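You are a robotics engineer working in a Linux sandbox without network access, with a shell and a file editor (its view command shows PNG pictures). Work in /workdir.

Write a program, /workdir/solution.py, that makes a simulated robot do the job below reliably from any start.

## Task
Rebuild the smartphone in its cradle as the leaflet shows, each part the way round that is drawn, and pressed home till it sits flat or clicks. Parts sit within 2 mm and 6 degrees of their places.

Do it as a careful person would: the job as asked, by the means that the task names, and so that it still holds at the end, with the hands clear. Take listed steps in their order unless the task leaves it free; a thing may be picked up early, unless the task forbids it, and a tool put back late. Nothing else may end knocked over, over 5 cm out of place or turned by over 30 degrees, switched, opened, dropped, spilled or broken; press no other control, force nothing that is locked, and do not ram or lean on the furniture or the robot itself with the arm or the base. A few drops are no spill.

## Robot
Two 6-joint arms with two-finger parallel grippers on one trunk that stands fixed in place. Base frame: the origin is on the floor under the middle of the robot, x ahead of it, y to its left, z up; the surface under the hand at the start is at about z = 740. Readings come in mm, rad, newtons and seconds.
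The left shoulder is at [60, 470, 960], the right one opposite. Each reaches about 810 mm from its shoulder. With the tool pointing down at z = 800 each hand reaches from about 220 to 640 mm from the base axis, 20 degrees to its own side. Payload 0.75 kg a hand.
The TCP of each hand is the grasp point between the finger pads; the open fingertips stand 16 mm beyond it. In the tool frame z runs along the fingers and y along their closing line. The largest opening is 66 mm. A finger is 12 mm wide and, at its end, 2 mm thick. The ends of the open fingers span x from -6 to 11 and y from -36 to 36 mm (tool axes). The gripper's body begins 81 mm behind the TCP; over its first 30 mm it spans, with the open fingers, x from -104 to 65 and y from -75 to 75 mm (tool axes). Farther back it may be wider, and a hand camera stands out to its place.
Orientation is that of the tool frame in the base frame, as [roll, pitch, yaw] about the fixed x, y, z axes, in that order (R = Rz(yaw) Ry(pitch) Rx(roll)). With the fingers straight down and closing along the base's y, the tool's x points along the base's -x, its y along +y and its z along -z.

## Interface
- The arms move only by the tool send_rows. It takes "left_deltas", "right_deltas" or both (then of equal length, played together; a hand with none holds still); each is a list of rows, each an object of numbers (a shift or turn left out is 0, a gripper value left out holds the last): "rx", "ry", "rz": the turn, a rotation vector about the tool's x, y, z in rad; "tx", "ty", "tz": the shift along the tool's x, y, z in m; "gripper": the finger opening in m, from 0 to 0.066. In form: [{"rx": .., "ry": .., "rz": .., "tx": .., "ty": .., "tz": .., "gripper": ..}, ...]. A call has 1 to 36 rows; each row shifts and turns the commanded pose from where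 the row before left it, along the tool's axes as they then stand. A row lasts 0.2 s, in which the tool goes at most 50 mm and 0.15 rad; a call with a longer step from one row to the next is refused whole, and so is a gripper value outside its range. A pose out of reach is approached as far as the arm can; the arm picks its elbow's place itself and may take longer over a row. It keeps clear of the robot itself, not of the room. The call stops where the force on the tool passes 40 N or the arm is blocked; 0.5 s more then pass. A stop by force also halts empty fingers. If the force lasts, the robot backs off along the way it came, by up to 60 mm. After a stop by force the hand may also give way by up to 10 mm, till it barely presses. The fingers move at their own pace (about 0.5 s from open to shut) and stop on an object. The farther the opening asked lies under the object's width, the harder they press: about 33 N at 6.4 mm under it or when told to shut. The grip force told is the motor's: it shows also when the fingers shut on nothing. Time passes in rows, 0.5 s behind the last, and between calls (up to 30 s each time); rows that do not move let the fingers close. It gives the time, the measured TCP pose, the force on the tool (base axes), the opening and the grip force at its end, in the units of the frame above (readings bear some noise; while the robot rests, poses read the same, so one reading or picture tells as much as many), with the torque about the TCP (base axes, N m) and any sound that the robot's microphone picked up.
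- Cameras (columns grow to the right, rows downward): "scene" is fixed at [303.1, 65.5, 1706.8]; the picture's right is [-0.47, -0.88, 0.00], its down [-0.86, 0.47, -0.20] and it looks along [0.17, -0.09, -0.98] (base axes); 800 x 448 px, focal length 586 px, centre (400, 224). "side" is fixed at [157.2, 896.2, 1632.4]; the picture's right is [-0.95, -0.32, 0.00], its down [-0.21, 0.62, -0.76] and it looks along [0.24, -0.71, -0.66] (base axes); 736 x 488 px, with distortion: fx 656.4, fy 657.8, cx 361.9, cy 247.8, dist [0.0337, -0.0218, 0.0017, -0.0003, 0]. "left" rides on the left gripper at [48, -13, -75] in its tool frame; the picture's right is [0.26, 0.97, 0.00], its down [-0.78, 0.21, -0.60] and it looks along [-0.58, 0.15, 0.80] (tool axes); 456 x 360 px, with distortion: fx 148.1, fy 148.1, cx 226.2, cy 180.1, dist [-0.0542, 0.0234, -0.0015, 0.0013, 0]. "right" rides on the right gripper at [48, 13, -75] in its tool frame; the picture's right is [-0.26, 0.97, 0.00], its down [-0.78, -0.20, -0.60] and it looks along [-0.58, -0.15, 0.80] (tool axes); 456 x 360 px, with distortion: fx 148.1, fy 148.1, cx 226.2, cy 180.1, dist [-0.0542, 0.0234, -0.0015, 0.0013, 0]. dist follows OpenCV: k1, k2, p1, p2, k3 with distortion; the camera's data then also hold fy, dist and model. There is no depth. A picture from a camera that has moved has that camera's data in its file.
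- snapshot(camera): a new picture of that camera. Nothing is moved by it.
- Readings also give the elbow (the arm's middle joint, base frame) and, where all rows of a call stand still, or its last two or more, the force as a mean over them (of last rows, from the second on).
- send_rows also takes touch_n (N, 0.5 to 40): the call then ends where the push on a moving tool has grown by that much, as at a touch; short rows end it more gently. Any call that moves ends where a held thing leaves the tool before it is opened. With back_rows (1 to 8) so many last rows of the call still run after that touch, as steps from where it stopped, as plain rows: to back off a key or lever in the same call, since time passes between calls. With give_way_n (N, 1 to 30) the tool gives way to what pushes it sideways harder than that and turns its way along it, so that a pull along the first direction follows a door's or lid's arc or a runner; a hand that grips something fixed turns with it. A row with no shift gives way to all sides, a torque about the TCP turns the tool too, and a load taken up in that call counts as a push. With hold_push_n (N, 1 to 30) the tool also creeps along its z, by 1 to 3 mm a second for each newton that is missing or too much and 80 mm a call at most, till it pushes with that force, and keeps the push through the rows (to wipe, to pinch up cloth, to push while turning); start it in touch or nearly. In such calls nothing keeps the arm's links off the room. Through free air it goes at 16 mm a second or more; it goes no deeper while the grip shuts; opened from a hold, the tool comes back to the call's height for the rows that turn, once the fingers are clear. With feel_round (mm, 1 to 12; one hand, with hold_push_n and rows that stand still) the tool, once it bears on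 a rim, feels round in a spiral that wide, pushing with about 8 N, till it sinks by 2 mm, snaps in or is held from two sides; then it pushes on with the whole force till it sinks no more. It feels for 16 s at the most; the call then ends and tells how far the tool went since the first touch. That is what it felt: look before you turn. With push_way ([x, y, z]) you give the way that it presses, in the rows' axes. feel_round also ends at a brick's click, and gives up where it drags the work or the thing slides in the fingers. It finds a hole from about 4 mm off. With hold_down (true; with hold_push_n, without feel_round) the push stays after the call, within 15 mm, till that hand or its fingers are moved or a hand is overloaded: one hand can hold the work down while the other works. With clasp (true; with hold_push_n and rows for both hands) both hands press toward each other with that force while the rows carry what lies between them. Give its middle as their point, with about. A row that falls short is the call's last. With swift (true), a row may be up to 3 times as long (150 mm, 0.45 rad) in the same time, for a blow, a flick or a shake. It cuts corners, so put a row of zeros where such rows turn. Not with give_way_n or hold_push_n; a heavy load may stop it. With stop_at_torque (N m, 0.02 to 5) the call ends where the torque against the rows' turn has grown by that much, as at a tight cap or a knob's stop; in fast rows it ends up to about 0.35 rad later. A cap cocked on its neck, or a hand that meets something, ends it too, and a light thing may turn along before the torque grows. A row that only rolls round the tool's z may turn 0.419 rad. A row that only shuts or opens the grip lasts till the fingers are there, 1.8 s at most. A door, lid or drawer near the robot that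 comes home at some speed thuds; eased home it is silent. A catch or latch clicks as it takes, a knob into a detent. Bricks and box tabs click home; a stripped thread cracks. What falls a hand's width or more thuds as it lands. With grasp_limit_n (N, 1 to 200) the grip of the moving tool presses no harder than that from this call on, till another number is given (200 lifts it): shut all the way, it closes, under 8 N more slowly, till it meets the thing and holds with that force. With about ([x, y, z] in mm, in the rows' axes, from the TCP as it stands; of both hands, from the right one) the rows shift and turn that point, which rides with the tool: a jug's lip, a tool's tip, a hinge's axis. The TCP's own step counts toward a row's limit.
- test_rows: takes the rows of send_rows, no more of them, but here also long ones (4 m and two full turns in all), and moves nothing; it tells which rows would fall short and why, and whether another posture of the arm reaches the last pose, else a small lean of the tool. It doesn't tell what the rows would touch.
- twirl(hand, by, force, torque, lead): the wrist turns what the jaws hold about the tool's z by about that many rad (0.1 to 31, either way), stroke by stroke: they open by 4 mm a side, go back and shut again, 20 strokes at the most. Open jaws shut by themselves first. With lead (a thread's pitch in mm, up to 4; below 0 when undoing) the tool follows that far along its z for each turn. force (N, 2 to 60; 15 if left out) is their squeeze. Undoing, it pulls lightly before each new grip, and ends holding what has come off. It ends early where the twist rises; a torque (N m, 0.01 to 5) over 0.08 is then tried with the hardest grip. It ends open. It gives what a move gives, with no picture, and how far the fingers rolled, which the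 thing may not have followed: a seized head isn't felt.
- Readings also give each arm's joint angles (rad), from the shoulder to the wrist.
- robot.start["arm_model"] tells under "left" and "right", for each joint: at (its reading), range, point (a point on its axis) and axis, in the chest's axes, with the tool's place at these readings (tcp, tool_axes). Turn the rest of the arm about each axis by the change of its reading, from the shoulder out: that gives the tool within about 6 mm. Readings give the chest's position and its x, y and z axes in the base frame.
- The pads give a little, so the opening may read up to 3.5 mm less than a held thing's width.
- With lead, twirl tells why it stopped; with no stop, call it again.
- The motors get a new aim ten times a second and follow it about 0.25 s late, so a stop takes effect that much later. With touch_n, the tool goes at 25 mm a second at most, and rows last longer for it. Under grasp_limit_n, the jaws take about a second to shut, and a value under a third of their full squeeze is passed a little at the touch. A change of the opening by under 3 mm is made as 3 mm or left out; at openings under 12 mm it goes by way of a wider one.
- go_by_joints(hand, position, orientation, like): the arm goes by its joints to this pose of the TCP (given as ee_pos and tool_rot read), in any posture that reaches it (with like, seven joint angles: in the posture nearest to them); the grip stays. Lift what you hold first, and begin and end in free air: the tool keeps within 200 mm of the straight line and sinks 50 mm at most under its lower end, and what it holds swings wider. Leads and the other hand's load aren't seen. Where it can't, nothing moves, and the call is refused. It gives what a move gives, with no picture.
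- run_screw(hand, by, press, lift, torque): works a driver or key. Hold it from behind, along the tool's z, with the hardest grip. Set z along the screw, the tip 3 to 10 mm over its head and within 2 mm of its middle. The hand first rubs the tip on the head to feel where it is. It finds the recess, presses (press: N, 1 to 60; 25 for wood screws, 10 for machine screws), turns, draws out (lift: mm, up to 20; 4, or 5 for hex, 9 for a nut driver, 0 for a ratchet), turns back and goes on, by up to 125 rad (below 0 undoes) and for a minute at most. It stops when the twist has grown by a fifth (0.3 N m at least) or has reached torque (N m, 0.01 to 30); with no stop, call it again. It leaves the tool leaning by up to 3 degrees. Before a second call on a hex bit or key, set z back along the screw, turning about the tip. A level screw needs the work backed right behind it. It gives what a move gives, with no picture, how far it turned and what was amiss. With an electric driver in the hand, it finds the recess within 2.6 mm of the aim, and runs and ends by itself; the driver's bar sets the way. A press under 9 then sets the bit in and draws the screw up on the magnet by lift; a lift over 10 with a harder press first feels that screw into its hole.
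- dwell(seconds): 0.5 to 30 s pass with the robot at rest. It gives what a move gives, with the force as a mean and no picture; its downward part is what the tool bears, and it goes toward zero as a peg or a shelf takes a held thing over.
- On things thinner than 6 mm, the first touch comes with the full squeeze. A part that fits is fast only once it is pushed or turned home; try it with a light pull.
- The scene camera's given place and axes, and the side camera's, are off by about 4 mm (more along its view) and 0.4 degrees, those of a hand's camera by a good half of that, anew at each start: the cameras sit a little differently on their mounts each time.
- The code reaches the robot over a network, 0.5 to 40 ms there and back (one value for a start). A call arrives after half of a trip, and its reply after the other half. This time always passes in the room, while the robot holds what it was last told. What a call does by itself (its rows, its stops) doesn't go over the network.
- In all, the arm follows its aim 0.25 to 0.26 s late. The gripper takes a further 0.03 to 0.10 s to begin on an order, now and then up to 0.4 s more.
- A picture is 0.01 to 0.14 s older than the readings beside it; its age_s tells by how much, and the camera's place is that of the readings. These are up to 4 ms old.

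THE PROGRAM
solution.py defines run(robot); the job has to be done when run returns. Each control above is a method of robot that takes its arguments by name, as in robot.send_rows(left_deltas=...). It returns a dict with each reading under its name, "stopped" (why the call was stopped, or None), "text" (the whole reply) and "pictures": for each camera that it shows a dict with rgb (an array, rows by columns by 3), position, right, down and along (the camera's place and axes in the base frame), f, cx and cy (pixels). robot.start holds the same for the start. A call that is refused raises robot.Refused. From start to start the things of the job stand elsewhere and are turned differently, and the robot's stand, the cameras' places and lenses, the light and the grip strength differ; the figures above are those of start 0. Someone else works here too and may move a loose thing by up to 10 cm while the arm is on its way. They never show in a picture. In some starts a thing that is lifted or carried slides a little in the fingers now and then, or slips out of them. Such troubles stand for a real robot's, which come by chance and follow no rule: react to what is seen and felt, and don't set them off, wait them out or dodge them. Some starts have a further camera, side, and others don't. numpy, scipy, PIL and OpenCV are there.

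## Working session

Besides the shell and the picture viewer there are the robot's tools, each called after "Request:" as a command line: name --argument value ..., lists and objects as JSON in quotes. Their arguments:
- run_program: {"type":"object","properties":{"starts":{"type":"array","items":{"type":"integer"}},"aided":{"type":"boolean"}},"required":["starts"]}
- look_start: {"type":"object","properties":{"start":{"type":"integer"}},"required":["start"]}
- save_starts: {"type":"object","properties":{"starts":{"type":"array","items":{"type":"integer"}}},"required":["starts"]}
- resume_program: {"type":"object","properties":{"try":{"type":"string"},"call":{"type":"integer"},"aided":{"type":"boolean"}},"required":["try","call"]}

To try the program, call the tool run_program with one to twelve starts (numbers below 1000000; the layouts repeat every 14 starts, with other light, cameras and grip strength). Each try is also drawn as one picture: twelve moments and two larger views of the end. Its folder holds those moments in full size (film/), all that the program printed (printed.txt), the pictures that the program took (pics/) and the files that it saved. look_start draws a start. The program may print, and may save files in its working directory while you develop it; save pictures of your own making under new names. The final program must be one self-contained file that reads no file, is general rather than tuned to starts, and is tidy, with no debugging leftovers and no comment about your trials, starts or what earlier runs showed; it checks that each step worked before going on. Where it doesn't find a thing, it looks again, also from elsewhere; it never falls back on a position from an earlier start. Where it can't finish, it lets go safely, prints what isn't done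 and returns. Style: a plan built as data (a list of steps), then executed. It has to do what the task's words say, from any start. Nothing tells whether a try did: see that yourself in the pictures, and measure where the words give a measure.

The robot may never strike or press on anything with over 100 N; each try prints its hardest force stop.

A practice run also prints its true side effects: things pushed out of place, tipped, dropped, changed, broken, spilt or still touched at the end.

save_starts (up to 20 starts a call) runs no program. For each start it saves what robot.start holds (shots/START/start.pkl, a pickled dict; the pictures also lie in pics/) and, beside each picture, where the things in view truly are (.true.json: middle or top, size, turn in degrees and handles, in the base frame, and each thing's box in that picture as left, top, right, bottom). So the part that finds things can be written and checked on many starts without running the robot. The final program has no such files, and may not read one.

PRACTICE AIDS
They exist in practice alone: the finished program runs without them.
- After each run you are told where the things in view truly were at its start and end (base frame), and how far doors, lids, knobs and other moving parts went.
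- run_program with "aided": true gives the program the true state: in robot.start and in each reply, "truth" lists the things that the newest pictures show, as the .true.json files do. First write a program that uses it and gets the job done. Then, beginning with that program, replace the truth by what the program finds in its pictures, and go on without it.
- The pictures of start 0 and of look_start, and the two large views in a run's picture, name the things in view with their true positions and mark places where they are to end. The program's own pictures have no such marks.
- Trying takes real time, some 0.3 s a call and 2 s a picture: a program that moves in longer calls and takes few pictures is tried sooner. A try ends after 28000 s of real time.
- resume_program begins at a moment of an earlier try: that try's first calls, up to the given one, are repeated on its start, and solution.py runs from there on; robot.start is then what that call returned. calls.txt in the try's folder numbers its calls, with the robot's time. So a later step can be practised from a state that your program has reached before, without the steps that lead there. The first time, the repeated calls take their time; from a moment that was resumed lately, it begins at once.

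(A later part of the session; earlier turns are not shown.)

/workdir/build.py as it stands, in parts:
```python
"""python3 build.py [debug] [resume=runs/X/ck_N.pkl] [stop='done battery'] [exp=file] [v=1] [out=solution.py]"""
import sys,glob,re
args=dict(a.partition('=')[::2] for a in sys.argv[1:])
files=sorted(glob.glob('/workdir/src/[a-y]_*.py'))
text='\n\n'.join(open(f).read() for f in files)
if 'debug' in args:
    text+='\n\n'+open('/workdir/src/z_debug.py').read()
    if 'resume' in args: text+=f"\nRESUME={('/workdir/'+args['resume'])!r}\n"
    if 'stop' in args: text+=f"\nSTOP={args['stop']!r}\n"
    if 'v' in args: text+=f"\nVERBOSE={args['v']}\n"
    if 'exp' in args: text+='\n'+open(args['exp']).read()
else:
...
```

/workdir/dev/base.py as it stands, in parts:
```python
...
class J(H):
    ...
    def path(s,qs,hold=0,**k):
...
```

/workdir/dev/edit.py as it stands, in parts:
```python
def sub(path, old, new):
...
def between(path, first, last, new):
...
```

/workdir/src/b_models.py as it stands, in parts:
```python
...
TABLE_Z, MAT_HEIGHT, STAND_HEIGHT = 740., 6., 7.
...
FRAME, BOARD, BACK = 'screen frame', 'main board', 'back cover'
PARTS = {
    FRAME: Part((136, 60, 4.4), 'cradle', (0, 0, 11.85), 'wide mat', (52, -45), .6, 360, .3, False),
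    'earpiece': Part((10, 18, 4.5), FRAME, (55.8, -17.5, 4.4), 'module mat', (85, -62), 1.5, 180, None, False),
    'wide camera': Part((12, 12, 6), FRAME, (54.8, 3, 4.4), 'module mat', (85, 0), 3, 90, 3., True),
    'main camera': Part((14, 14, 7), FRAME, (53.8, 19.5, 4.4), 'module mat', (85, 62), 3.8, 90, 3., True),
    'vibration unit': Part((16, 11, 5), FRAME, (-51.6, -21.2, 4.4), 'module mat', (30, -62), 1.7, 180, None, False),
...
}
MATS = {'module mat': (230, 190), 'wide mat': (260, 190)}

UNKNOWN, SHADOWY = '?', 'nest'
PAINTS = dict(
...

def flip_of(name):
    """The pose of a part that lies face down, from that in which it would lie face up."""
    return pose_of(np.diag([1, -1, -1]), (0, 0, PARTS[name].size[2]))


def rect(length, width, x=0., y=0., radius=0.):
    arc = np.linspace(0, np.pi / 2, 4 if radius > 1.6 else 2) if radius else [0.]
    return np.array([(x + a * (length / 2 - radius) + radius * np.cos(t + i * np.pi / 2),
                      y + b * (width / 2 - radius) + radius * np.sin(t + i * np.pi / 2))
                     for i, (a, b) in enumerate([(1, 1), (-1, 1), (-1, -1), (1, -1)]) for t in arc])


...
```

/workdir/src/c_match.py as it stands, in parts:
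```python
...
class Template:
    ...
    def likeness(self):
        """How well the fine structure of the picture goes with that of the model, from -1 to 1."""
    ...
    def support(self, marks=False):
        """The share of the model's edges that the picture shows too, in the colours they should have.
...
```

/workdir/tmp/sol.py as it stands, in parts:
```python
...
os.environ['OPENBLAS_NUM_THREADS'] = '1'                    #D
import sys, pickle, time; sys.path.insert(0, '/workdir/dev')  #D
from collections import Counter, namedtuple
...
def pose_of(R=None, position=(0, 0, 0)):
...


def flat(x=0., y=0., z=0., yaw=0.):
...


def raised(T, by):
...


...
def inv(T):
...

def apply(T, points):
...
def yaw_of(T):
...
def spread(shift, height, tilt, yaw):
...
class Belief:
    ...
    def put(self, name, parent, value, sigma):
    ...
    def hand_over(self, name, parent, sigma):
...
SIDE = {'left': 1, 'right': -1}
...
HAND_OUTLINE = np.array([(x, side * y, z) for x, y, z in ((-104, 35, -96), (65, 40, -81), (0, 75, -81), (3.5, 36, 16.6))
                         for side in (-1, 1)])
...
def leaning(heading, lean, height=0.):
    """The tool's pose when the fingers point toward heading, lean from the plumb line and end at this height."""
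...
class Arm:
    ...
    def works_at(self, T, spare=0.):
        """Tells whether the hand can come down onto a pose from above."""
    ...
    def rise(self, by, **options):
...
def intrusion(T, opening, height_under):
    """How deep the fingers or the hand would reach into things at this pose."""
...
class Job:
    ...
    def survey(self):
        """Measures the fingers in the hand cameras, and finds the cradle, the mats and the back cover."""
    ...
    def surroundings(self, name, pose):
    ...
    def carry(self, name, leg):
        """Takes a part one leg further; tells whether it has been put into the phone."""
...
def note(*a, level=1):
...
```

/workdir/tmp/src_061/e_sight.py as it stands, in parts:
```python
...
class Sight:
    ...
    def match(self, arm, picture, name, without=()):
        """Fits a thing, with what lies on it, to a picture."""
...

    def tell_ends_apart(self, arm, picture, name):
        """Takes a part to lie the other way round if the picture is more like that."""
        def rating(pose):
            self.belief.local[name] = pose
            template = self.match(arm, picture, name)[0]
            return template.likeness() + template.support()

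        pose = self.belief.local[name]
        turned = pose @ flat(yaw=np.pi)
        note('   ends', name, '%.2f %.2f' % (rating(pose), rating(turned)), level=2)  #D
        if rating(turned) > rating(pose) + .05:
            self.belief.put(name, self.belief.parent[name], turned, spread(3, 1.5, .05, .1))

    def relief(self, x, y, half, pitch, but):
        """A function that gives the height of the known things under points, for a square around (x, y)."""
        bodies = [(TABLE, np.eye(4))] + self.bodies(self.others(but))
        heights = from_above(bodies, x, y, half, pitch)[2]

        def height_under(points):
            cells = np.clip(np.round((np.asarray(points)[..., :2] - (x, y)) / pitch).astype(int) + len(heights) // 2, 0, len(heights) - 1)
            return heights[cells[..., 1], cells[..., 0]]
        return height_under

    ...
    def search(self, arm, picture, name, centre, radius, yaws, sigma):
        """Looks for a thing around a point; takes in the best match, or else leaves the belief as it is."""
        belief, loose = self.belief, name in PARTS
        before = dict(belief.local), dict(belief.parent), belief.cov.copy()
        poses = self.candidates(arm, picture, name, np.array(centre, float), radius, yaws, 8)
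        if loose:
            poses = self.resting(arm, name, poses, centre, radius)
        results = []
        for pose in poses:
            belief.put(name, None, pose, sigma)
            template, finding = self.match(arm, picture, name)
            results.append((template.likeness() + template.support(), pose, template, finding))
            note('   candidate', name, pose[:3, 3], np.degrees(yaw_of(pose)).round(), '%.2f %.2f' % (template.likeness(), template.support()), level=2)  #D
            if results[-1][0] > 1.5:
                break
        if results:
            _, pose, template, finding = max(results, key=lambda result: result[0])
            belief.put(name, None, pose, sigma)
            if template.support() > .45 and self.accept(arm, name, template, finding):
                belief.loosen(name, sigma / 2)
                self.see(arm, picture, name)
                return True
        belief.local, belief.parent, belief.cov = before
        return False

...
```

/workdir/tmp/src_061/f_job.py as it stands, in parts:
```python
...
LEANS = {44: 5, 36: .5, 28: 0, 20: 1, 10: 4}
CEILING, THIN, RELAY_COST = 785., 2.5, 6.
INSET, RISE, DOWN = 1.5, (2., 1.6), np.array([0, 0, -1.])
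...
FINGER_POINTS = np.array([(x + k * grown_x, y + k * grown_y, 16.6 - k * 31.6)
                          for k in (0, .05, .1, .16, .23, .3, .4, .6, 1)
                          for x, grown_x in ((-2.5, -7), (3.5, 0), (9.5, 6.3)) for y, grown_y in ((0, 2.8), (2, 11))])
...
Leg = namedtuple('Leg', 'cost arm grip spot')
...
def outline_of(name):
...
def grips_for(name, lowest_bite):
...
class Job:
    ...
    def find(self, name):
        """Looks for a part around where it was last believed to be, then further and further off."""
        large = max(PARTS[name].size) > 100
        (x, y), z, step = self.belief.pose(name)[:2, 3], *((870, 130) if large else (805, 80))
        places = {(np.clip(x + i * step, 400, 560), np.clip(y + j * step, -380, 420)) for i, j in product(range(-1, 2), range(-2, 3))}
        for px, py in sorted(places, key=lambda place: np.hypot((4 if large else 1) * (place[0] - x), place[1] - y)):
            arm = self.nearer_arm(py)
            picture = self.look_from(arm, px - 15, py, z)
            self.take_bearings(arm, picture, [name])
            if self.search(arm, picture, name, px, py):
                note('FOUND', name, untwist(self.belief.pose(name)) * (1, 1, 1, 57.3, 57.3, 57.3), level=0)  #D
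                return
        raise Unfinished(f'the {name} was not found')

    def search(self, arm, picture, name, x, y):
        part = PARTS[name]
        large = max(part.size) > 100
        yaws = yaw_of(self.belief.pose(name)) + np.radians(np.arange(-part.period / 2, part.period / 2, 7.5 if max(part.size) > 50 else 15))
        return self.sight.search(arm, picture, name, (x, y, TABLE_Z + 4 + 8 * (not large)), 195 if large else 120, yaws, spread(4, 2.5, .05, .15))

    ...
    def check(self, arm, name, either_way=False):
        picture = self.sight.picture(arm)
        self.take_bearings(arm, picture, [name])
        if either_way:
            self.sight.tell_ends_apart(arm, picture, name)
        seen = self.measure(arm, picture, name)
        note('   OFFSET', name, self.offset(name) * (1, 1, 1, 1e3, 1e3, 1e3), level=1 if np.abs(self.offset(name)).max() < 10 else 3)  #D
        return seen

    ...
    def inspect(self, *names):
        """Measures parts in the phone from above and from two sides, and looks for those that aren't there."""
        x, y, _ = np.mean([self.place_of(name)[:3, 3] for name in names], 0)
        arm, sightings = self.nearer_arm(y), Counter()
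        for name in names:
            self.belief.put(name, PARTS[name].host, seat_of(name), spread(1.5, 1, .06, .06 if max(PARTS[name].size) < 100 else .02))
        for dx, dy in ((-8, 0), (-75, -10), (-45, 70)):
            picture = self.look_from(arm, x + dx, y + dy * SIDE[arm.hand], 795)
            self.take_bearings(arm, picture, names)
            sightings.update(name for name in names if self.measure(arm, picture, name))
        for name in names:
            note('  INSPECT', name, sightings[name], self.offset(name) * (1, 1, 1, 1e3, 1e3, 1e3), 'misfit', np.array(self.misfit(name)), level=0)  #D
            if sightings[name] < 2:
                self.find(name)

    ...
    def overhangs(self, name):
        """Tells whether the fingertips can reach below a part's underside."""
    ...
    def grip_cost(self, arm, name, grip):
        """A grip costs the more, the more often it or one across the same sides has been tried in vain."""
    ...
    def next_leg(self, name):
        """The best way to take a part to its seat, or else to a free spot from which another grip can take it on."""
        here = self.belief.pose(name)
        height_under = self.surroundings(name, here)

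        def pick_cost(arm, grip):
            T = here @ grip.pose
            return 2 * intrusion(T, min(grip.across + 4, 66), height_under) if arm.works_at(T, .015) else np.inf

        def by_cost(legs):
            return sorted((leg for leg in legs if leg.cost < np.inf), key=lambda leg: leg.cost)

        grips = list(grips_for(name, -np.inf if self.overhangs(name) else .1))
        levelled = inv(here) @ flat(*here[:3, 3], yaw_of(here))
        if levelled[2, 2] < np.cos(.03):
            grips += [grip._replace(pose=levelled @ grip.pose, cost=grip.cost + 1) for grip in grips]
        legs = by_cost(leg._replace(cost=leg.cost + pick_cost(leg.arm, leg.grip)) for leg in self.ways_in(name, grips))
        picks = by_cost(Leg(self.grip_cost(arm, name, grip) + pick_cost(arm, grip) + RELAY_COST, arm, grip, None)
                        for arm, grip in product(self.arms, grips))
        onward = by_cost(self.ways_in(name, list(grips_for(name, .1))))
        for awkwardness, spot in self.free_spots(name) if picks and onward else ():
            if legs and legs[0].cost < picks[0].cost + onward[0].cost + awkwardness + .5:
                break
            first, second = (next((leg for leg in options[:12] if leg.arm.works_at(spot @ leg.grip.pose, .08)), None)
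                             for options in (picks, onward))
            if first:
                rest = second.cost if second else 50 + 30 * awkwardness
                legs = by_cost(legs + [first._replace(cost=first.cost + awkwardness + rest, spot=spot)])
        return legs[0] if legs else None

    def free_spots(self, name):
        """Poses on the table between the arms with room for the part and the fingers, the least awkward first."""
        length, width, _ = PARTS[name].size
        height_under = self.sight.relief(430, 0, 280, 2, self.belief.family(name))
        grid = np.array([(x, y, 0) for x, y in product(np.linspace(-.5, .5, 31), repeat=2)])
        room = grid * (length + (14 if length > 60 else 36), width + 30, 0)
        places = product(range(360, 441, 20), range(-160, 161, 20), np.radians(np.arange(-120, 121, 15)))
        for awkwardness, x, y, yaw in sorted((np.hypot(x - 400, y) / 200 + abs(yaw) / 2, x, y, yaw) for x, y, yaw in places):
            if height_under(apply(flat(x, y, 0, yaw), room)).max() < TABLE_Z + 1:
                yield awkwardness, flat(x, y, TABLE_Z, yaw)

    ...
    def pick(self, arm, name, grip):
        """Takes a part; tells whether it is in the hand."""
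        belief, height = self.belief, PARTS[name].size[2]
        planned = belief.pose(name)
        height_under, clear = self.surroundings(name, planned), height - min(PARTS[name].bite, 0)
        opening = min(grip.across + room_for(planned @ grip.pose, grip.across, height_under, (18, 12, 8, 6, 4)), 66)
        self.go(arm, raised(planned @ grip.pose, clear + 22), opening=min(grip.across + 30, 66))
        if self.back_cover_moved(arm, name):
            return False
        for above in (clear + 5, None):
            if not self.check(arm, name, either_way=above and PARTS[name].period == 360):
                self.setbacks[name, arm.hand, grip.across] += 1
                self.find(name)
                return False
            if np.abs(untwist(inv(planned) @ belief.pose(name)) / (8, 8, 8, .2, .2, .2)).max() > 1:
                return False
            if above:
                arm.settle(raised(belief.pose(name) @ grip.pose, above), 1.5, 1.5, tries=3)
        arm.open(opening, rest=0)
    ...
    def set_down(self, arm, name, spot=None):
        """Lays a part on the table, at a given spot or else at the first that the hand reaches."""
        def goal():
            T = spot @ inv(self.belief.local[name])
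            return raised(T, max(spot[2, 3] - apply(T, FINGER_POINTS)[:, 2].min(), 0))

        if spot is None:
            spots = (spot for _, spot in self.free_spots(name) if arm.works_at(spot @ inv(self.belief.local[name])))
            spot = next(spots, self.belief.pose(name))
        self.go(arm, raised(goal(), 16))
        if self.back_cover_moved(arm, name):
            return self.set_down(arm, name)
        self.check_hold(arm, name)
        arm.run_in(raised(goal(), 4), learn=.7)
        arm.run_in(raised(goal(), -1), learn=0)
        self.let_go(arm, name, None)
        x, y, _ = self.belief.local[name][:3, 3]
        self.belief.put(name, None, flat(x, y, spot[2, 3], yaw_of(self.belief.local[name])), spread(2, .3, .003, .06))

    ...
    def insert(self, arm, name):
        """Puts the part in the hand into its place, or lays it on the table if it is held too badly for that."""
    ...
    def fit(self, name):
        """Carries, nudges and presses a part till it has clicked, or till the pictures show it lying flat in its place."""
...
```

```bash
cd /workdir && cat > tmp/ed.py <<'EOF'
import sys; sys.path.insert(0,'/workdir/dev')
from edit import *
f='b_models.py'
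between(f,'def flip_of(name):','def rect(length','''def faces_of(name):
    """A thing's pose as it is and, if it is small enough to tumble, turned onto its face."""
    return [np.eye(4)] + ([] if name in LARGE else [pose_of(np.diag([1, -1, -1]), (0, 0, PARTS[name].size[2]))])


''')
sub(f,"MATS = {'module mat': (230, 190), 'wide mat': (260, 190)}\n","MATS = {'module mat': (230, 190), 'wide mat': (260, 190)}\nLARGE = {'cradle', *MATS, FRAME, BACK}\n")
f='e_sight.py'
between(f,'    def tell_ends_apart(','    def relief(','''    def tell_way_round(self, arm, picture, name):
        """Takes a part to lie the other way round, or on its other face, if the picture is more like that."""
        def rating(other):
            self.belief.local[name] = other
            return self.match(arm, picture, name)[0].rating()

        pose = self.belief.local[name]
        others = [pose @ turned for turned in faces_of(name)[1:] + [flat(yaw=np.pi)] * (PARTS[name].period == 360)]
        ratings = [rating(other) - .07 for other in others] + [rating(pose)]
        note('   ends', name, np.array(ratings), level=2 if np.argmax(ratings) == len(others) else 0)  #D
        if np.argmax(ratings) < len(others):
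            self.belief.put(name, self.belief.parent[name], others[np.argmax(ratings)], spread(3, 1.5, .05, .1))

''')
between(f,'        results = []\n        for pose in poses:','        if results:','''        results = []
        for pose in (pose @ face for pose in poses for face in faces_of(name)):
            belief.put(name, None, pose, sigma)
            template, finding = self.match(arm, picture, name)
            rating = template.rating()
            note('   candidate', name, pose[:3, 3], np.degrees(yaw_of(pose)).round(), pose[2, 2], '%.2f %.2f %.2f' % (template.likeness(), template.support(), rating), level=2)  #D
            if pose[2, 2] > 0 or rating > 1.5:
                results.append((rating, pose, template, finding))
            if rating > 1.9:
                break
''')
f='f_job.py'
sub(f,"""        large = max(PARTS[name].size) > 100
        (x, y), z""","""        large = name in LARGE
        (x, y), z""")
sub(f,"""        part = PARTS[name]
        large = max(part.size) > 100
""","""        part, large = PARTS[name], name in LARGE
""")
sub(f,".06 if max(PARTS[name].size) < 100 else .02",".02 if name in LARGE else .06")
sub(f,"self.sight.tell_ends_apart(arm","self.sight.tell_way_round(arm")
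sub(f,"either_way=above and PARTS[name].period == 360","either_way=above is not None")
sub(f,"""        grips = list(grips_for(name, -np.inf if self.overhangs(name) else .1))
""","""        if here[2, 2] < 0:
            grips = [grip._replace(pose=faces_of(name)[1] @ grip.pose) for grip in grips_for(name, .1) if grip.kind[1] > 30]
            picks = by_cost(Leg(self.grip_cost(arm, name, grip) + pick_cost(arm, grip) / 8 - grip.kind[1], arm, grip, None)
                            for arm, grip in product(self.arms, grips))
            return next((leg for pick in picks for leg in self.swings(name, pick)), None)
        grips = list(grips_for(name, -np.inf if self.overhangs(name) else .1))
""")
sub(f,'''    def free_spots(self, name):''','''    def swings(self, name, pick):
        """Ways to turn over a part that was picked up face down: swung past its edge over a free spot, it topples there."""
        T = leaning(np.pi - .8 * SIDE[pick.arm.hand], np.radians(pick.grip.kind[1] - SWING))
        outline = np.vstack([HAND_OUTLINE, apply(inv(pick.grip.pose), outline_of(name))])
        T = raised(T, 4 - apply(T, outline)[:, 2].min())
        return (pick._replace(spot=spot @ T @ inv(pick.grip.pose)) for _, spot in self.free_spots(name) if pick.arm.works_at(spot @ T, .08))

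    def free_spots(self, name):''')
sub(f,"CEILING, THIN, RELAY_COST = 785., 2.5, 6.","CEILING, THIN, RELAY_COST, SWING = 785., 2.5, 6., 109.")
sub(f,"max(spot[2, 3] - apply(T, FINGER_POINTS)[:, 2].min(), 0))","max(TABLE_Z - apply(T, FINGER_POINTS)[:, 2].min(), 0))")
sub(f,"flat(x, y, spot[2, 3], yaw_of(self.belief.local[name]))","flat(x, y, TABLE_Z, yaw_of(self.belief.local[name]))")
EOF
python3 tmp/ed.py; cat > tmp/x3.py <<'EOF'
def experiment(job):
    name, arm = 'card reader', job.arms[1]
    job.belief.hand_over(name, None, spread(20, 20, .3, .5))
    arm.rise(20)
    job.find(name)
    job.fit(name)
EOF
python3 build.py debug resume=runs/061_start69/ck_386.pkl exp=tmp/x3.py v=1 'stop=placed card reader'
```

```text
(no output)
```

Request:
resume_program --try "061_start69" --call 386 --aided true

```text
start 69: the program ran to its end; ended at 755 s after 56 calls; force stops 0; side effects: none; picture: runs/062_start69/film.png
truly, at the start (base frame, mm): screen frame middle [551.0, 245.0, 756.0], turned -99.0 degrees; earpiece middle [560.0, -238.0, 755.0], turned -93.0 degrees; loudspeaker middle [510.0, -111.0, 756.0], turned -93.0 degrees; vibration unit middle [505.0, -235.0, 756.0], turned -93.0 degrees; main board middle [415.0, 266.0, 755.0], turned -99.0 degrees; flat battery pack middle [429.0, 355.0, 756.0], turned -99.0 degrees; main camera middle [565.0, -114.0, 756.0], turned -93.0 degrees; wide camera middle [562.0, -176.0, 756.0], turned -93.0 degrees; charging socket block middle [507.0, -173.0, 756.0], turned -93.0 degrees; chip shield middle [454.0, -136.0, 754.0], turned -93.0 degrees; card reader middle [451.0, -206.0, 754.0], turned -93.0 degrees; board cover middle [398.0, -123.0, 754.0], turned -93.0 degrees; speaker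 cover middle [393.0, -213.0, 754.0], turned -93.0 degrees; back cover middle [602.0, 405.0, 748.0], turned 37.0 degrees; module mat middle [477.0, -172.0, 746.0], turned -93.0 degrees; wide plug middle [355.0, -458.0, 744.0], turned -90.0 degrees
truly, at the end (base frame, mm): screen frame middle [540.0, 46.0, 761.0], turned -90.0 degrees; earpiece middle [596.0, 28.0, 764.0], turned -90.0 degrees; loudspeaker middle [488.0, 61.0, 765.0], turned -90.0 degrees; vibration unit middle [488.0, 24.0, 765.0], turned -90.0 degrees; main board middle [571.0, 46.0, 764.0], turned -90.0 degrees; flat battery pack middle [429.0, 355.0, 756.0], turned -99.0 degrees; main camera middle [594.0, 65.0, 766.0], turned -90.0 degrees; wide camera middle [595.0, 49.0, 765.0], turned -90.0 degrees; charging socket block middle [488.0, 40.0, 765.0], turned -90.0 degrees; chip shield middle [454.0, -136.0, 754.0], turned -93.0 degrees; card reader middle [571.0, 31.0, 767.0], turned -90.0 degrees; board cover middle [398.0, -123.0, 754.0], turned -93.0 degrees; speaker cover middle [394.0, -213.0, 754.0], turned -93.0 degrees; back cover middle [602.0, 405.0, 748.0], turned 37.0 degrees; wide parts mat middle [506.0, 297.0, 746.0], turned -99.0 degrees; wide plug middle [355.0, -458.0, 744.0], turned -90.0 degrees
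FOUND card reader [ 375.3   -38.95  740.6  -170.71   53.89    0.73]
LEG card reader left cost -35.0 heading 0 lean -44 to [402.33  -0.66  -0.24]
   at [ 0.29  0.89 -0.75] opening 35
   shut [ 1.3   1.74 -0.83] width 16.0 of 17
CK 401 held card reader t=682 truth [370.0, -33.0, 764.0] yaw 57.0 tilt 180 [763.0, 766.0]
   see l card reader     like -0.13 sup 0.07 shift [-0.   -0.02  0.01] [0. 0. 0.] chi 0.0 blur 0.72
   see l card reader     like -0.17 sup -0.00 shift [0. 0. 0.] [-0.  0.  0.] chi 0.0 blur 0.72
   room 10
LEG card reader left cost 3.5 heading 0 lean 36 tilt [0. 0.]
   see l card reader     like 0.22 sup 0.01 shift [-3.96  0.31  0.  ] [-0.  0. -1.] chi 1.7 blur 0.76
   see l card reader     like 0.24 sup 0.03 shift [-4.4   0.29 -0.01] [-3. -9. -1.] chi 1.2 blur 0.76
FOUND card reader [387.71   4.22 737.96  -0.42   1.03 -14.95]
LEG card reader left cost 8.2 heading 0 lean 36 tilt [0. 0.]
   at [-0.    0.84 -1.14] opening 35
   shut [-1.5   1.03 -0.95] width 16.0 of 17
CK 426 held card reader t=730 truth [385.0, 10.0, 765.0] yaw -105.0 tilt 0 [764.0, 767.0]
  HOVER card reader 1 lift 0.0 [-0.39  0.61  3.31] [-0.  1.  3.]
   room 10
  INSPECT card reader 3 [ 0.07 -0.1   1.46 15.5   2.84 -9.52] misfit [0.17 1.61]
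CK 442 placed card reader t=755 truth [571.0, 31.0, 767.0] yaw -90.0 tilt 0 [766.0, 769.0]
END calls 442 pictures 13 cpu 11
```

```bash
cd /workdir && cat > tmp/x4.py <<'EOF'
def turn_leg(job, name):
    here = job.belief.pose(name); height_under = job.surroundings(name, here)
    face = faces_of(name)[int(here[2, 2] < 0)]
    grips = [g._replace(pose=face @ g.pose) for g in grips_for(name, .1) if g.kind[1] > 30]
    def pick_cost(arm, grip):
        T = here @ grip.pose
        return 2 * intrusion(T, min(grip.across + 4, 66), height_under) if arm.works_at(T, .015) else np.inf
    picks = sorted((Leg(job.grip_cost(arm, name, g) + pick_cost(arm, g) / 8 - g.kind[1], arm, g, None) for arm, g in product(job.arms, grips)), key=lambda l: l.cost)
    return next((leg for pick in picks if pick.cost < np.inf for leg in job.swings(name, pick)), None)
def experiment(job):
    job.survey()
    for name in NAMES:
        for i in range(4):
            leg = turn_leg(job, name)
            before = job.belief.pose(name)[2, 2]
            job.carry(name, leg)
            try: job.find(name)
            except Unfinished: note('NOT FOUND', level=-1); i = 9
            t = [t for t in job.robot.truth if t['name'].replace('flat ', '').startswith(name)]
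            note('TURN', name, leg.arm.hand, leg.grip.kind, 'before %.0f after %.0f' % (before, job.belief.pose(name)[2, 2]), job.belief.pose(name)[:2, 3].round(), [(a['centre'], a['tilt']) for a in t], level=-1)
            if i == 9: break
NAMES = ['card reader', 'chip shield', 'board cover', 'wide camera', 'earpiece']
EOF
python3 build.py debug exp=tmp/x4.py v=-1
```

```text
(no output)
```

Request:
run_program --starts '[61,68]' --aided true

```text
start 61: the program ran to its end; ended at 992 s after 428 calls; force stops 0; side effects: sp board cover on the floor; picture: runs/063_start61/film.png
truly, at the start (base frame, mm): screen frame middle [545.0, 153.0, 756.0], turned -80.0 degrees; earpiece middle [625.0, -315.0, 755.0], turned -86.0 degrees; loudspeaker middle [562.0, -195.0, 756.0], turned -86.0 degrees; vibration unit middle [570.0, -318.0, 756.0], turned -86.0 degrees; main board middle [410.0, 129.0, 755.0], turned -80.0 degrees; flat battery pack middle [394.0, 217.0, 756.0], turned -80.0 degrees; main camera middle [616.0, -191.0, 756.0], turned -86.0 degrees; wide camera middle [621.0, -253.0, 756.0], turned -86.0 degrees; charging socket block middle [566.0, -257.0, 756.0], turned -86.0 degrees; chip shield middle [509.0, -226.0, 754.0], turned -86.0 degrees; card reader middle [514.0, -295.0, 754.0], turned -86.0 degrees; board cover middle [451.0, -220.0, 754.0], turned -86.0 degrees; speaker cover middle [457.0, -309.0, 754.0], turned -86.0 degrees; back cover middle [559.0, 280.0, 750.0], turned 121.0 degrees; module mat middle [536.0, -259.0, 746.0], turned -86.0 degrees; wide plug middle [354.0, -558.0, 744.0], turned -90.0 degrees
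truly, at the end (base frame, mm): screen frame middle [545.0, 153.0, 756.0], turned -80.0 degrees; earpiece middle [441.0, 48.0, 742.0], turned 107.0 degrees; loudspeaker middle [562.0, -195.0, 756.0], turned -86.0 degrees; vibration unit middle [570.0, -318.0, 756.0], turned -86.0 degrees; main board middle [410.0, 129.0, 755.0], turned -80.0 degrees; flat battery pack middle [394.0, 217.0, 756.0], turned -80.0 degrees; main camera middle [616.0, -191.0, 756.0], turned -86.0 degrees; wide camera middle [383.0, 48.0, 746.0], turned 120.0 degrees; charging socket block middle [566.0, -257.0, 756.0], turned -86.0 degrees; chip shield middle [339.0, -40.0, 741.0], turned -124.0 degrees; card reader middle [392.0, -7.0, 741.0], turned 107.0 degrees; board cover middle [253.0, 2.0, 1.0], turned -40.0 degrees; speaker cover middle [457.0, -309.0, 754.0], turned -86.0 degrees; back cover middle [559.0, 280.0, 750.0], turned 121.0 degrees; wide parts mat middle [485.0, 188.0, 746.0], turned -80.0 degrees; module mat middle [536.0, -259.0, 746.0], turned -86.0 degrees
TURN card reader right (1, 44) before 1 after -1 [394.  -1.] [([390.0, -6.0, 741.0], 180)]
TURN card reader left (2, 36) before -1 after -1 [360. -70.] [([357.0, -75.0, 741.0], 180)]
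TURN card reader right (0, 36) before -1 after 1 [396.  -1.] [([394.0, -6.0, 741.0], 0)]
TURN card reader right (0, 44) before 1 after -1 [395.  -2.] [([392.0, -7.0, 741.0], 180)]
TURN chip shield right (0, 44) before 1 after -1 [374.  36.] [([373.0, 32.0, 741.0], 180)]
TURN chip shield right (1, 36) before -1 after -1 [374.  37.] [([373.0, 32.0, 741.0], 180)]
TURN chip shield left (0, 36) before -1 after -1 [340. -35.] [([339.0, -40.0, 741.0], 180)]
TURN chip shield left (3, 36) before -1 after -1 [340. -36.] [([339.0, -40.0, 741.0], 180)]
TURN board cover right (0, 44) before 1 after -1 [345.  27.] [([343.0, 23.0, 741.0], 180)]
TURN board cover left (2, 44) before -1 after -1 [346.  26.] [([343.0, 22.0, 741.0], 180)]
TURN board cover right (0, 36) before -1 after 1 [523. 149.] [([253.0, 2.0, 1.0], 180)]
TURN board cover left (2, 44) before 1 after 1 [543. 141.] [([253.0, 2.0, 1.0], 180)]
TURN wide camera right (0, 44) before 1 after 1 [461.  -6.] [([383.0, 48.0, 746.0], 90)]
TURN wide camera left (3, 44) before 1 after -1 [301. -34.] [([383.0, 48.0, 746.0], 90)]
TURN wide camera left (3, 44) before -1 after -1 [301.  -0.] [([383.0, 48.0, 746.0], 90)]
TURN wide camera right (1, 44) before -1 after -1 [301.  26.] [([383.0, 48.0, 746.0], 90)]
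TURN earpiece right (0, 36) before 1 after -1 [415.  41.] [([413.0, 37.0, 742.0], 180)]
TURN earpiece left (3, 44) before -1 after 1 [391. -34.] [([389.0, -39.0, 742.0], 0)]
TURN earpiece left (0, 44) before 1 after -1 [430. -56.] [([428.0, -61.0, 742.0], 180)]
TURN earpiece right (2, 36) before -1 after 1 [443.  53.] [([441.0, 48.0, 742.0], 0)]
END calls 428 pictures 85 cpu 101

start 68: the program ran to its end; ended at 1010 s after 459 calls; force stops 0; side effects: none; picture: runs/063_start68/film.png
truly, at the start (base frame, mm): screen frame middle [522.0, 228.0, 756.0], turned -100.0 degrees; earpiece middle [538.0, -220.0, 755.0], turned -104.0 degrees; loudspeaker middle [515.0, -86.0, 756.0], turned -104.0 degrees; vibration unit middle [484.0, -206.0, 756.0], turned -104.0 degrees; main board middle [387.0, 252.0, 755.0], turned -100.0 degrees; flat battery pack middle [403.0, 340.0, 756.0], turned -100.0 degrees; main camera middle [568.0, -100.0, 756.0], turned -104.0 degrees; wide camera middle [553.0, -160.0, 756.0], turned -104.0 degrees; charging socket block middle [500.0, -146.0, 756.0], turned -104.0 degrees; chip shield middle [455.0, -99.0, 754.0], turned -104.0 degrees; card reader middle [438.0, -167.0, 754.0], turned -104.0 degrees; board cover middle [402.0, -75.0, 754.0], turned -104.0 degrees; speaker cover middle [380.0, -162.0, 754.0], turned -104.0 degrees; back cover middle [548.0, 383.0, 749.0], turned -79.0 degrees; module mat middle [470.0, -139.0, 746.0], turned -104.0 degrees; wide parts mat middle [479.0, 281.0, 746.0], turned -100.0 degrees
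truly, at the end (base frame, mm): screen frame middle [524.0, 226.0, 756.0], turned -101.0 degrees; earpiece middle [432.0, 18.0, 745.0], turned 109.0 degrees; loudspeaker middle [515.0, -86.0, 756.0], turned -104.0 degrees; vibration unit middle [484.0, -206.0, 756.0], turned -104.0 degrees; main board middle [387.0, 252.0, 755.0], turned -100.0 degrees; flat battery pack middle [403.0, 340.0, 756.0], turned -100.0 degrees; main camera middle [568.0, -100.0, 756.0], turned -104.0 degrees; wide camera middle [439.0, 18.0, 746.0], turned 108.0 degrees; charging socket block middle [500.0, -146.0, 756.0], turned -104.0 degrees; chip shield middle [367.0, 9.0, 741.0], turned 175.0 degrees; card reader middle [340.0, 25.0, 741.0], turned 148.0 degrees; board cover middle [387.0, 70.0, 741.0], turned 127.0 degrees; speaker cover middle [380.0, -162.0, 754.0], turned -104.0 degrees; back cover middle [548.0, 383.0, 749.0], turned -79.0 degrees; module mat middle [470.0, -139.0, 746.0], turned -104.0 degrees; wide plug middle [355.0, -458.0, 744.0], turned -90.0 degrees
TURN card reader right (0, 44) before 1 after -1 [393.  16.] [([387.0, 7.0, 741.0], 180)]
TURN card reader left (0, 44) before -1 after 1 [372.  23.] [([367.0, 14.0, 741.0], 0)]
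TURN card reader left (3, 36) before 1 after -1 [490.  37.] [([350.0, 14.0, 748.0], 90)]
TURN card reader left (1, 44) before -1 after -1 [491.  29.] [([350.0, 14.0, 748.0], 90)]
TURN chip shield right (0, 44) before 1 after -1 [413.  22.] [([407.0, 11.0, 741.0], 180)]
TURN chip shield left (0, 44) before -1 after 1 [371.  24.] [([365.0, 14.0, 741.0], 0)]
TURN chip shield left (0, 36) before 1 after -1 [356.  19.] [([350.0, 9.0, 743.0], 172)]
TURN chip shield left (3, 44) before -1 after 1 [372.  18.] [([367.0, 9.0, 741.0], 0)]
TURN board cover left (0, 44) before 1 after 1 [409. -65.] [([402.0, -75.0, 754.0], 0)]
TURN board cover right (0, 44) before 1 after -1 [394.  74.] [([388.0, 65.0, 741.0], 180)]
TURN board cover right (0, 44) before -1 after 1 [390.  74.] [([385.0, 64.0, 741.0], 0)]
TURN board cover right (0, 44) before 1 after -1 [393.  79.] [([387.0, 70.0, 741.0], 180)]
TURN wide camera right (0, 44) before 1 after -1 [306.  42.] [([436.0, 18.0, 746.0], 90)]
TURN wide camera left (3, 44) before -1 after -1 [303. 200.] [([436.0, 18.0, 746.0], 90)]
TURN wide camera right (1, 44) before -1 after -1 [302. 272.] [([436.0, 18.0, 746.0], 90)]
TURN wide camera left (2, 44) before -1 after -1 [302. 269.] [([436.0, 18.0, 746.0], 90)]
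TURN earpiece right (0, 44) before 1 after 1 [ 398. -106.] [([432.0, 18.0, 745.0], 90)]
Traceback (most recent call last):
  File "solution.py", line 1685, in run
    try: experiment(job)
         ~~~~~~~~~~^^^^^
  File "solution.py", line 1710, in experiment
    job.carry(name, leg)
    ~~~~~~~~~^^^^^^^^^^^
  File "solution.py", line 1451, in carry
    if not self.pick(leg.arm, name, leg.grip):
           ~~~~~~~~~^^^^^^^^^^^^^^^^^^^^^^^^^
  File "solution.py", line 1294, in pick
    self.find(name)
    ~~~~~~~~~^^^^^^
  File "solution.py", line 1116, in find
    raise Unfinished(f'the {name} was not found')
<run_path>.Unfinished: the earpiece was not found

END calls 459 pictures 96 cpu 130
```

```bash
cd /workdir && for r in 063_start61 063_start68; do grep '^LEG\|^TURN\|shut\|NEWS\|^CK\|ends.*\]$\|^FOUND' runs/$r/trace.txt | grep -v '^   ends' | sed 's/cost \S* //; s/\.0\b//g' | cut -c1-130 | awk '/^LEG wide/{exit} {print}' | tail -n +2; done | head -120
```

```text
LEG card reader right heading 90 lean 44 to [404.97   1.41   1.2 ]
   shut [-1.02  0.4   0.24] width 13.2 of 14
CK 21 held card reader t=56 truth [513, -296, 781] yaw -86 tilt 3 [779, 783]
FOUND card reader [ 393.69   -0.93  741.16 -105.07 -146.02   -0.29]
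TURN card reader right (1, 44) before 1 after -1 [394.  -1.] [([390, -6, 741], 180)]
LEG card reader left heading -180 lean -36 to [400.98  -0.28   2.37]
FOUND card reader [358.45 -71.27 740.94 106.34 144.01   3.93]
FOUND card reader [359.6  -70.02 741.76 106.34 145.07  -1.37]
TURN card reader left (2, 36) before -1 after -1 [360. -70.] [([357, -75, 741], 180)]
LEG card reader right heading 0 lean -36 to [400.98   0.28   0.24]
   shut [-3.57  0.69 -1.56] width 15.9 of 17
CK 55 held card reader t=144 truth [358, -78, 764] yaw -164 tilt 179 [762, 766]
FOUND card reader [396.48  -0.73 738.15  -0.8    0.88  17.71]
TURN card reader right (0, 36) before -1 after 1 [396.  -1.] [([394, -6, 741], 0)]
LEG card reader right heading 0 lean 44 to [404.97   1.41  -1.72]
   shut [-1.67 -0.2  -1.  ] width 16.2 of 17
CK 76 held card reader t=186 truth [393, -7, 764] yaw -74 tilt 3 [762, 766]
FOUND card reader [ 394.71   -2.18  741.54 -177.73  -27.17    1.83]
TURN card reader right (0, 44) before 1 after -1 [395.  -2.] [([392, -7, 741], 180)]
LEG chip shield right heading 0 lean 44 to [384.44  42.65  -1.6 ]
   shut [-0.87  0.48  0.94] width 22.8 of 24
CK 100 held chip shield t=236 truth [507, -226, 783] yaw -86 tilt 13 [779, 787]
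FOUND chip shield [374.48  36.34 742.44 171.91  51.85  -0.15]
TURN chip shield right (0, 44) before 1 after -1 [374.  36.] [([373, 32, 741], 180)]
LEG chip shield right heading -90 lean -36 to [400.98  40.28   1.58]
   shut [-2.93 -0.03 -3.14] width 36 of 18
FOUND chip shield [374.44  36.76 742.73 171.95  51.99   0.11]
TURN chip shield right (1, 36) before -1 after -1 [374.  37.] [([373, 32, 741], 180)]
LEG chip shield left heading 0 lean -36 to [380.88 -60.52  -0.47]
   shut [ 0.49  0.39 -0.88] width 23.1 of 24
CK 146 held chip shield t=335 truth [371, 34, 764] yaw 123 tilt 178 [762, 766]
FOUND chip shield [340.26 -34.84 740.97 171.92 -51.26  -0.35]
TURN chip shield left (0, 36) before -1 after -1 [340. -35.] [([339, -40, 741], 180)]
LEG chip shield left heading 90 lean -36 to [360.98 -20.28  -1.58]
   shut [-2.97  0.01 -3.11] width 36.9 of 18
FOUND chip shield [ 340.01  -35.66  741.87 -172.11   50.23   -2.17]
TURN chip shield left (3, 36) before -1 after -1 [340. -36.] [([339, -40, 741], 180)]
LEG board cover right heading 0 lean 44 to [364.79  21.36  -1.72]
   shut [-0.96 -0.23 -0.77] width 54 of 55
CK 195 held board cover t=439 truth [452, -219, 783] yaw -86 tilt 1 [781, 784]
NEWS 447.3 ["right hand out of reach, approached as far as the arm can: row 5 (row 5: the arm would meet the robot's body; short b
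NEWS 448.4 ["right hand out of reach, approached as far as the arm can: row 2 (row 2: the arm would meet the robot's body; short b
NEWS 449.7 ['the right wrist leant on something, up to 5 N']
NEWS 451.1 ['the right wrist leant on something, up to 4 N']
FOUND board cover [345.1   27.28 744.95 164.12  66.06   3.45]
TURN board cover right (0, 44) before 1 after -1 [345.  27.] [([343, 23, 741], 180)]
LEG board cover left heading -180 lean -44 to [403.06 -61.82   2.17]
   shut [ 0.86 -1.72  0.62] width 51.3 of 55
FOUND board cover [ 345.59   26.42  743.28 -165.98  -66.48    2.78]
TURN board cover left (2, 44) before -1 after -1 [346.  26.] [([343, 22, 741], 180)]
LEG board cover right heading 0 lean -36 to [362.07  20.59   0.24]
   shut [0.43 0.83 1.16] width 54 of 55
CK 235 held board cover t=526 truth [343, 20, 766] yaw 134 tilt 180 [765, 766]
NEWS 535.2 ['the right wrist leant on something, up to 7 N']
NEWS 536.4 ["right hand out of reach, approached as far as the arm can: row 2 (row 2: the arm would meet the robot's body; short b
NEWS 537.3 ["right hand out of reach, approached as far as the arm can: row 2 (row 2: the arm would meet the robot's body; short b
NEWS 539 ['the right wrist leant on something, up to 6 N', 'heard: thud']
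NEWS 539.8 ["right hand out of reach, approached as far as the arm can: row 1 (row 1: the arm would meet the robot's body; short b
NEWS 547.5 ['the right wrist leant on something, up to 6 N']
FOUND board cover [523.39 149.36 755.58   2.27   0.64  62.43]
TURN board cover right (0, 36) before -1 after 1 [523. 149.] [([253, 2, 1], 180)]
LEG board cover left heading 180 lean 44 to [404.27 -62.55  -0.36]
FOUND board cover [542.76 140.75 757.34   1.64  -0.8  132.14]
TURN board cover left (2, 44) before 1 after 1 [543. 141.] [([253, 2, 1], 180)]
LEG card reader right heading 0 lean 44 to [404.97  21.41  -1.72]
   shut [0.09 0.31 0.07] width 16.1 of 17
CK 23 held card reader t=54 truth [436, -170, 785] yaw -105 tilt 4 [783, 787]
FOUND card reader [392.95  16.32 742.09 179.1   15.53  -1.27]
TURN card reader right (0, 44) before 1 after -1 [393.  16.] [([387, 7, 741], 180)]
LEG card reader left heading 0 lean -44 to [382.33  19.34  -0.24]
   shut [-0.04  1.41 -0.62] width 16.1 of 17
CK 45 held card reader t=101 truth [387, 8, 764] yaw 99 tilt 180 [763, 766]
FOUND card reader [372.02  23.33 737.64  -0.56  -0.1  -17.77]
TURN card reader left (0, 44) before -1 after 1 [372.  23.] [([367, 14, 741], 0)]
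LEG card reader left heading -90 lean 36 to [383.62  18.97  -1.2 ]
   shut [ 1.99  0.81 -2.18] width 13 of 14
CK 72 held card reader t=158 truth [361, 19, 760] yaw -110 tilt 4 [757, 762]
NEWS 164.7 ['the left forearm leant on something, up to 14 N']
NEWS 166.1 ["left hand out of reach, approached as far as the arm can: row 3 (row 3: the arm would meet the robot's body; short by
NEWS 167.1 ["left hand out of reach, approached as far as the arm can: row 2 (row 2: the arm would meet the robot's body; short by
NEWS 168.4 ['the left forearm leant on something, up to 16 N']
NEWS 169.8 ['the left forearm leant on something, up to 15 N']
NEWS 171.1 ["left hand out of reach, approached as far as the arm can: row 1 (row 1: the arm would meet the robot's body; short by
NEWS 188 ['the left wrist leant on something, up to 5 N']
FOUND card reader [490.16  37.49 761.85  -4.89 176.11   3.34]
TURN card reader left (3, 36) before 1 after -1 [490.  37.] [([350, 14, 748], 90)]
LEG card reader left heading -90 lean -44 to [382.33  19.34   1.12]
FOUND card reader [ 491.05   29.6   760.11 -125.99 -127.84    0.5 ]
FOUND card reader [ 491.21   29.06  760.23 -126.71 -127.39    0.58]
TURN card reader left (1, 44) before -1 after -1 [491.  29.] [([350, 14, 748], 90)]
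LEG chip shield right heading 0 lean 44 to [424.97  21.41  -1.72]
   shut [-1.31 -2.05  0.78] width 22.6 of 24
CK 124 held chip shield t=299 truth [456, -97, 781] yaw -103 tilt 16 [776, 786]
FOUND chip shield [ 413.03   22.23  741.94 -178.85  -11.57    2.43]
TURN chip shield right (0, 44) before 1 after -1 [413.  22.] [([407, 11, 741], 180)]
LEG chip shield left heading 0 lean -44 to [382.33  19.34  -0.24]
   shut [-0.51  0.66 -1.09] width 22.9 of 24
CK 145 held chip shield t=344 truth [406, 11, 765] yaw 97 tilt 180 [763, 766]
FOUND chip shield [370.96  24.37 738.03  -0.01  -0.53 -18.65]
TURN chip shield left (0, 44) before -1 after 1 [371.  24.] [([365, 14, 741], 0)]
LEG chip shield left heading 0 lean 36 to [383.62  18.97   1.72]
   shut [-0.45  2.5  -1.8 ] width 22.9 of 24
CK 174 held chip shield t=399 truth [363, 16, 762] yaw -109 tilt 1 [760, 763]
NEWS 407.9 ['the left forearm leant on something, up to 19 N']
NEWS 409.3 ["left hand out of reach, approached as far as the arm can: row 3 (row 3: the arm would meet the robot's body; short by
NEWS 410.2 ["left hand out of reach, approached as far as the arm can: row 2 (row 2: the arm would meet the robot's body; short by
NEWS 411.4 ['the left forearm leant on something, up to 12 N']
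NEWS 412.7 ['the left forearm leant on something, up to 12 N']
FOUND chip shield [ 355.62   18.55  744.02 -178.26  -13.45    1.99]
TURN chip shield left (0, 36) before 1 after -1 [356.  19.] [([350, 9, 743], 172)]
LEG chip shield left heading 90 lean -44 to [382.33  19.34  -1.58]
   shut [-2.    0.17  0.23] width 16.9 of 18
CK 197 held chip shield t=451 truth [352, 10, 770] yaw 99 tilt 170 [766, 774]
FOUND chip shield [372.5   18.22 738.65   0.21  -0.35 -94.38]
TURN chip shield left (3, 44) before -1 after 1 [372.  18.] [([367, 9, 741], 0)]
LEG board cover left heading 0 lean 44 to [404.79  58.64   1.72]
   shut [0.32 1.29 5.27] width 66 of 55
FOUND board cover [408.66 -64.99 757.8   -6.14  -0.26 -13.77]
TURN board cover left (0, 44) before 1 after 1 [409. -65.] [([402, -75, 754], 0)]
LEG board cover right heading 0 lean 44 to [404.27  82.55  -1.6 ]
```

```bash
cd /workdir && ls && wc -l src/*.py && cat build.py && cat src/a_head.py
```

```text
build.py
dev
pics
runs
shots
solution.py
src
start0
tmp
   70 src/a_head.py
  180 src/b_models.py
  250 src/c_match.py
  294 src/d_arm.py
  171 src/e_sight.py
  640 src/f_job.py
   74 src/z_debug.py
 1679 total
"""python3 build.py [debug] [resume=runs/X/ck_N.pkl] [stop='done battery'] [exp=file] [v=1] [out=solution.py]"""
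import sys,glob,re
args=dict(a.partition('=')[::2] for a in sys.argv[1:])
files=sorted(glob.glob('/workdir/src/[a-y]_*.py'))
text='\n\n'.join(open(f).read() for f in files)
if 'debug' in args:
    text+='\n\n'+open('/workdir/src/z_debug.py').read()
    if 'resume' in args: text+=f"\nRESUME={('/workdir/'+args['resume'])!r}\n"
    if 'stop' in args: text+=f"\nSTOP={args['stop']!r}\n"
    if 'v' in args: text+=f"\nVERBOSE={args['v']}\n"
    if 'exp' in args: text+='\n'+open(args['exp']).read()
else:
    text=''.join(l for l in text.splitlines(True) if not l.rstrip().endswith('#D'))
    text=re.sub(r'\n\n\n(?=    )','\n\n',text)
open(args.get('out','/workdir/solution.py'),'w').write(text)
compile(text,'solution','exec')
"""Rebuilds the smartphone in its cradle.

The arms read their own pose only roughly, so the hand cameras do the measuring: drawn models of the parts are
matched to the pictures, and one Kalman filter keeps the poses of all things together with the arms' errors.
Lengths are in mm, angles in rad. The x axis of each thing runs along the phone, toward its camera end.
"""
import os                                                   #D
os.environ['OPENBLAS_NUM_THREADS'] = '1'                    #D
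import sys, pickle, time; sys.path.insert(0, '/workdir/dev')  #D
from collections import Counter, namedtuple
from itertools import product

import cv2
import numpy as np
from scipy import ndimage
from scipy.spatial import ConvexHull
from scipy.spatial.transform import Rotation
cv2.setNumThreads(1)                                        #D
np.set_printoptions(precision=2, suppress=True, linewidth=200)  #D


# ------------------------------------------------------------------------------------------------ poses

def turn(vector):
    return cv2.Rodrigues(np.asarray(vector, float))[0]


def pose_of(R=None, position=(0, 0, 0)):
    T = np.eye(4)
    if R is not None:
        T[:3, :3] = R
    T[:3, 3] = position
    return T


def flat(x=0., y=0., z=0., yaw=0.):
    return pose_of(turn([0, 0, yaw]), (x, y, z))


def raised(T, by):
    return flat(z=by) @ T


def twist(d):
    return pose_of(turn(d[3:]), d[:3])


def untwist(T):
    return np.r_[T[:3, 3], Rotation.from_matrix(T[:3, :3]).as_rotvec()]


def inv(T):
    return pose_of(T[:3, :3].T, -T[:3, :3].T @ T[:3, 3])


def apply(T, points):
    return np.asarray(points, float) @ T[:3, :3].T + T[:3, 3]


def yaw_of(T):
    return np.arctan2(T[1, 0], T[0, 0])


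def adjoint(T):
    R = T[:3, :3]
    return np.block([[R, np.cross(T[:3, 3], R.T).T], [np.zeros((3, 3)), R]])


def spread(shift, height, tilt, yaw):
    return np.array([shift, shift, height, tilt, tilt, yaw], float)
```

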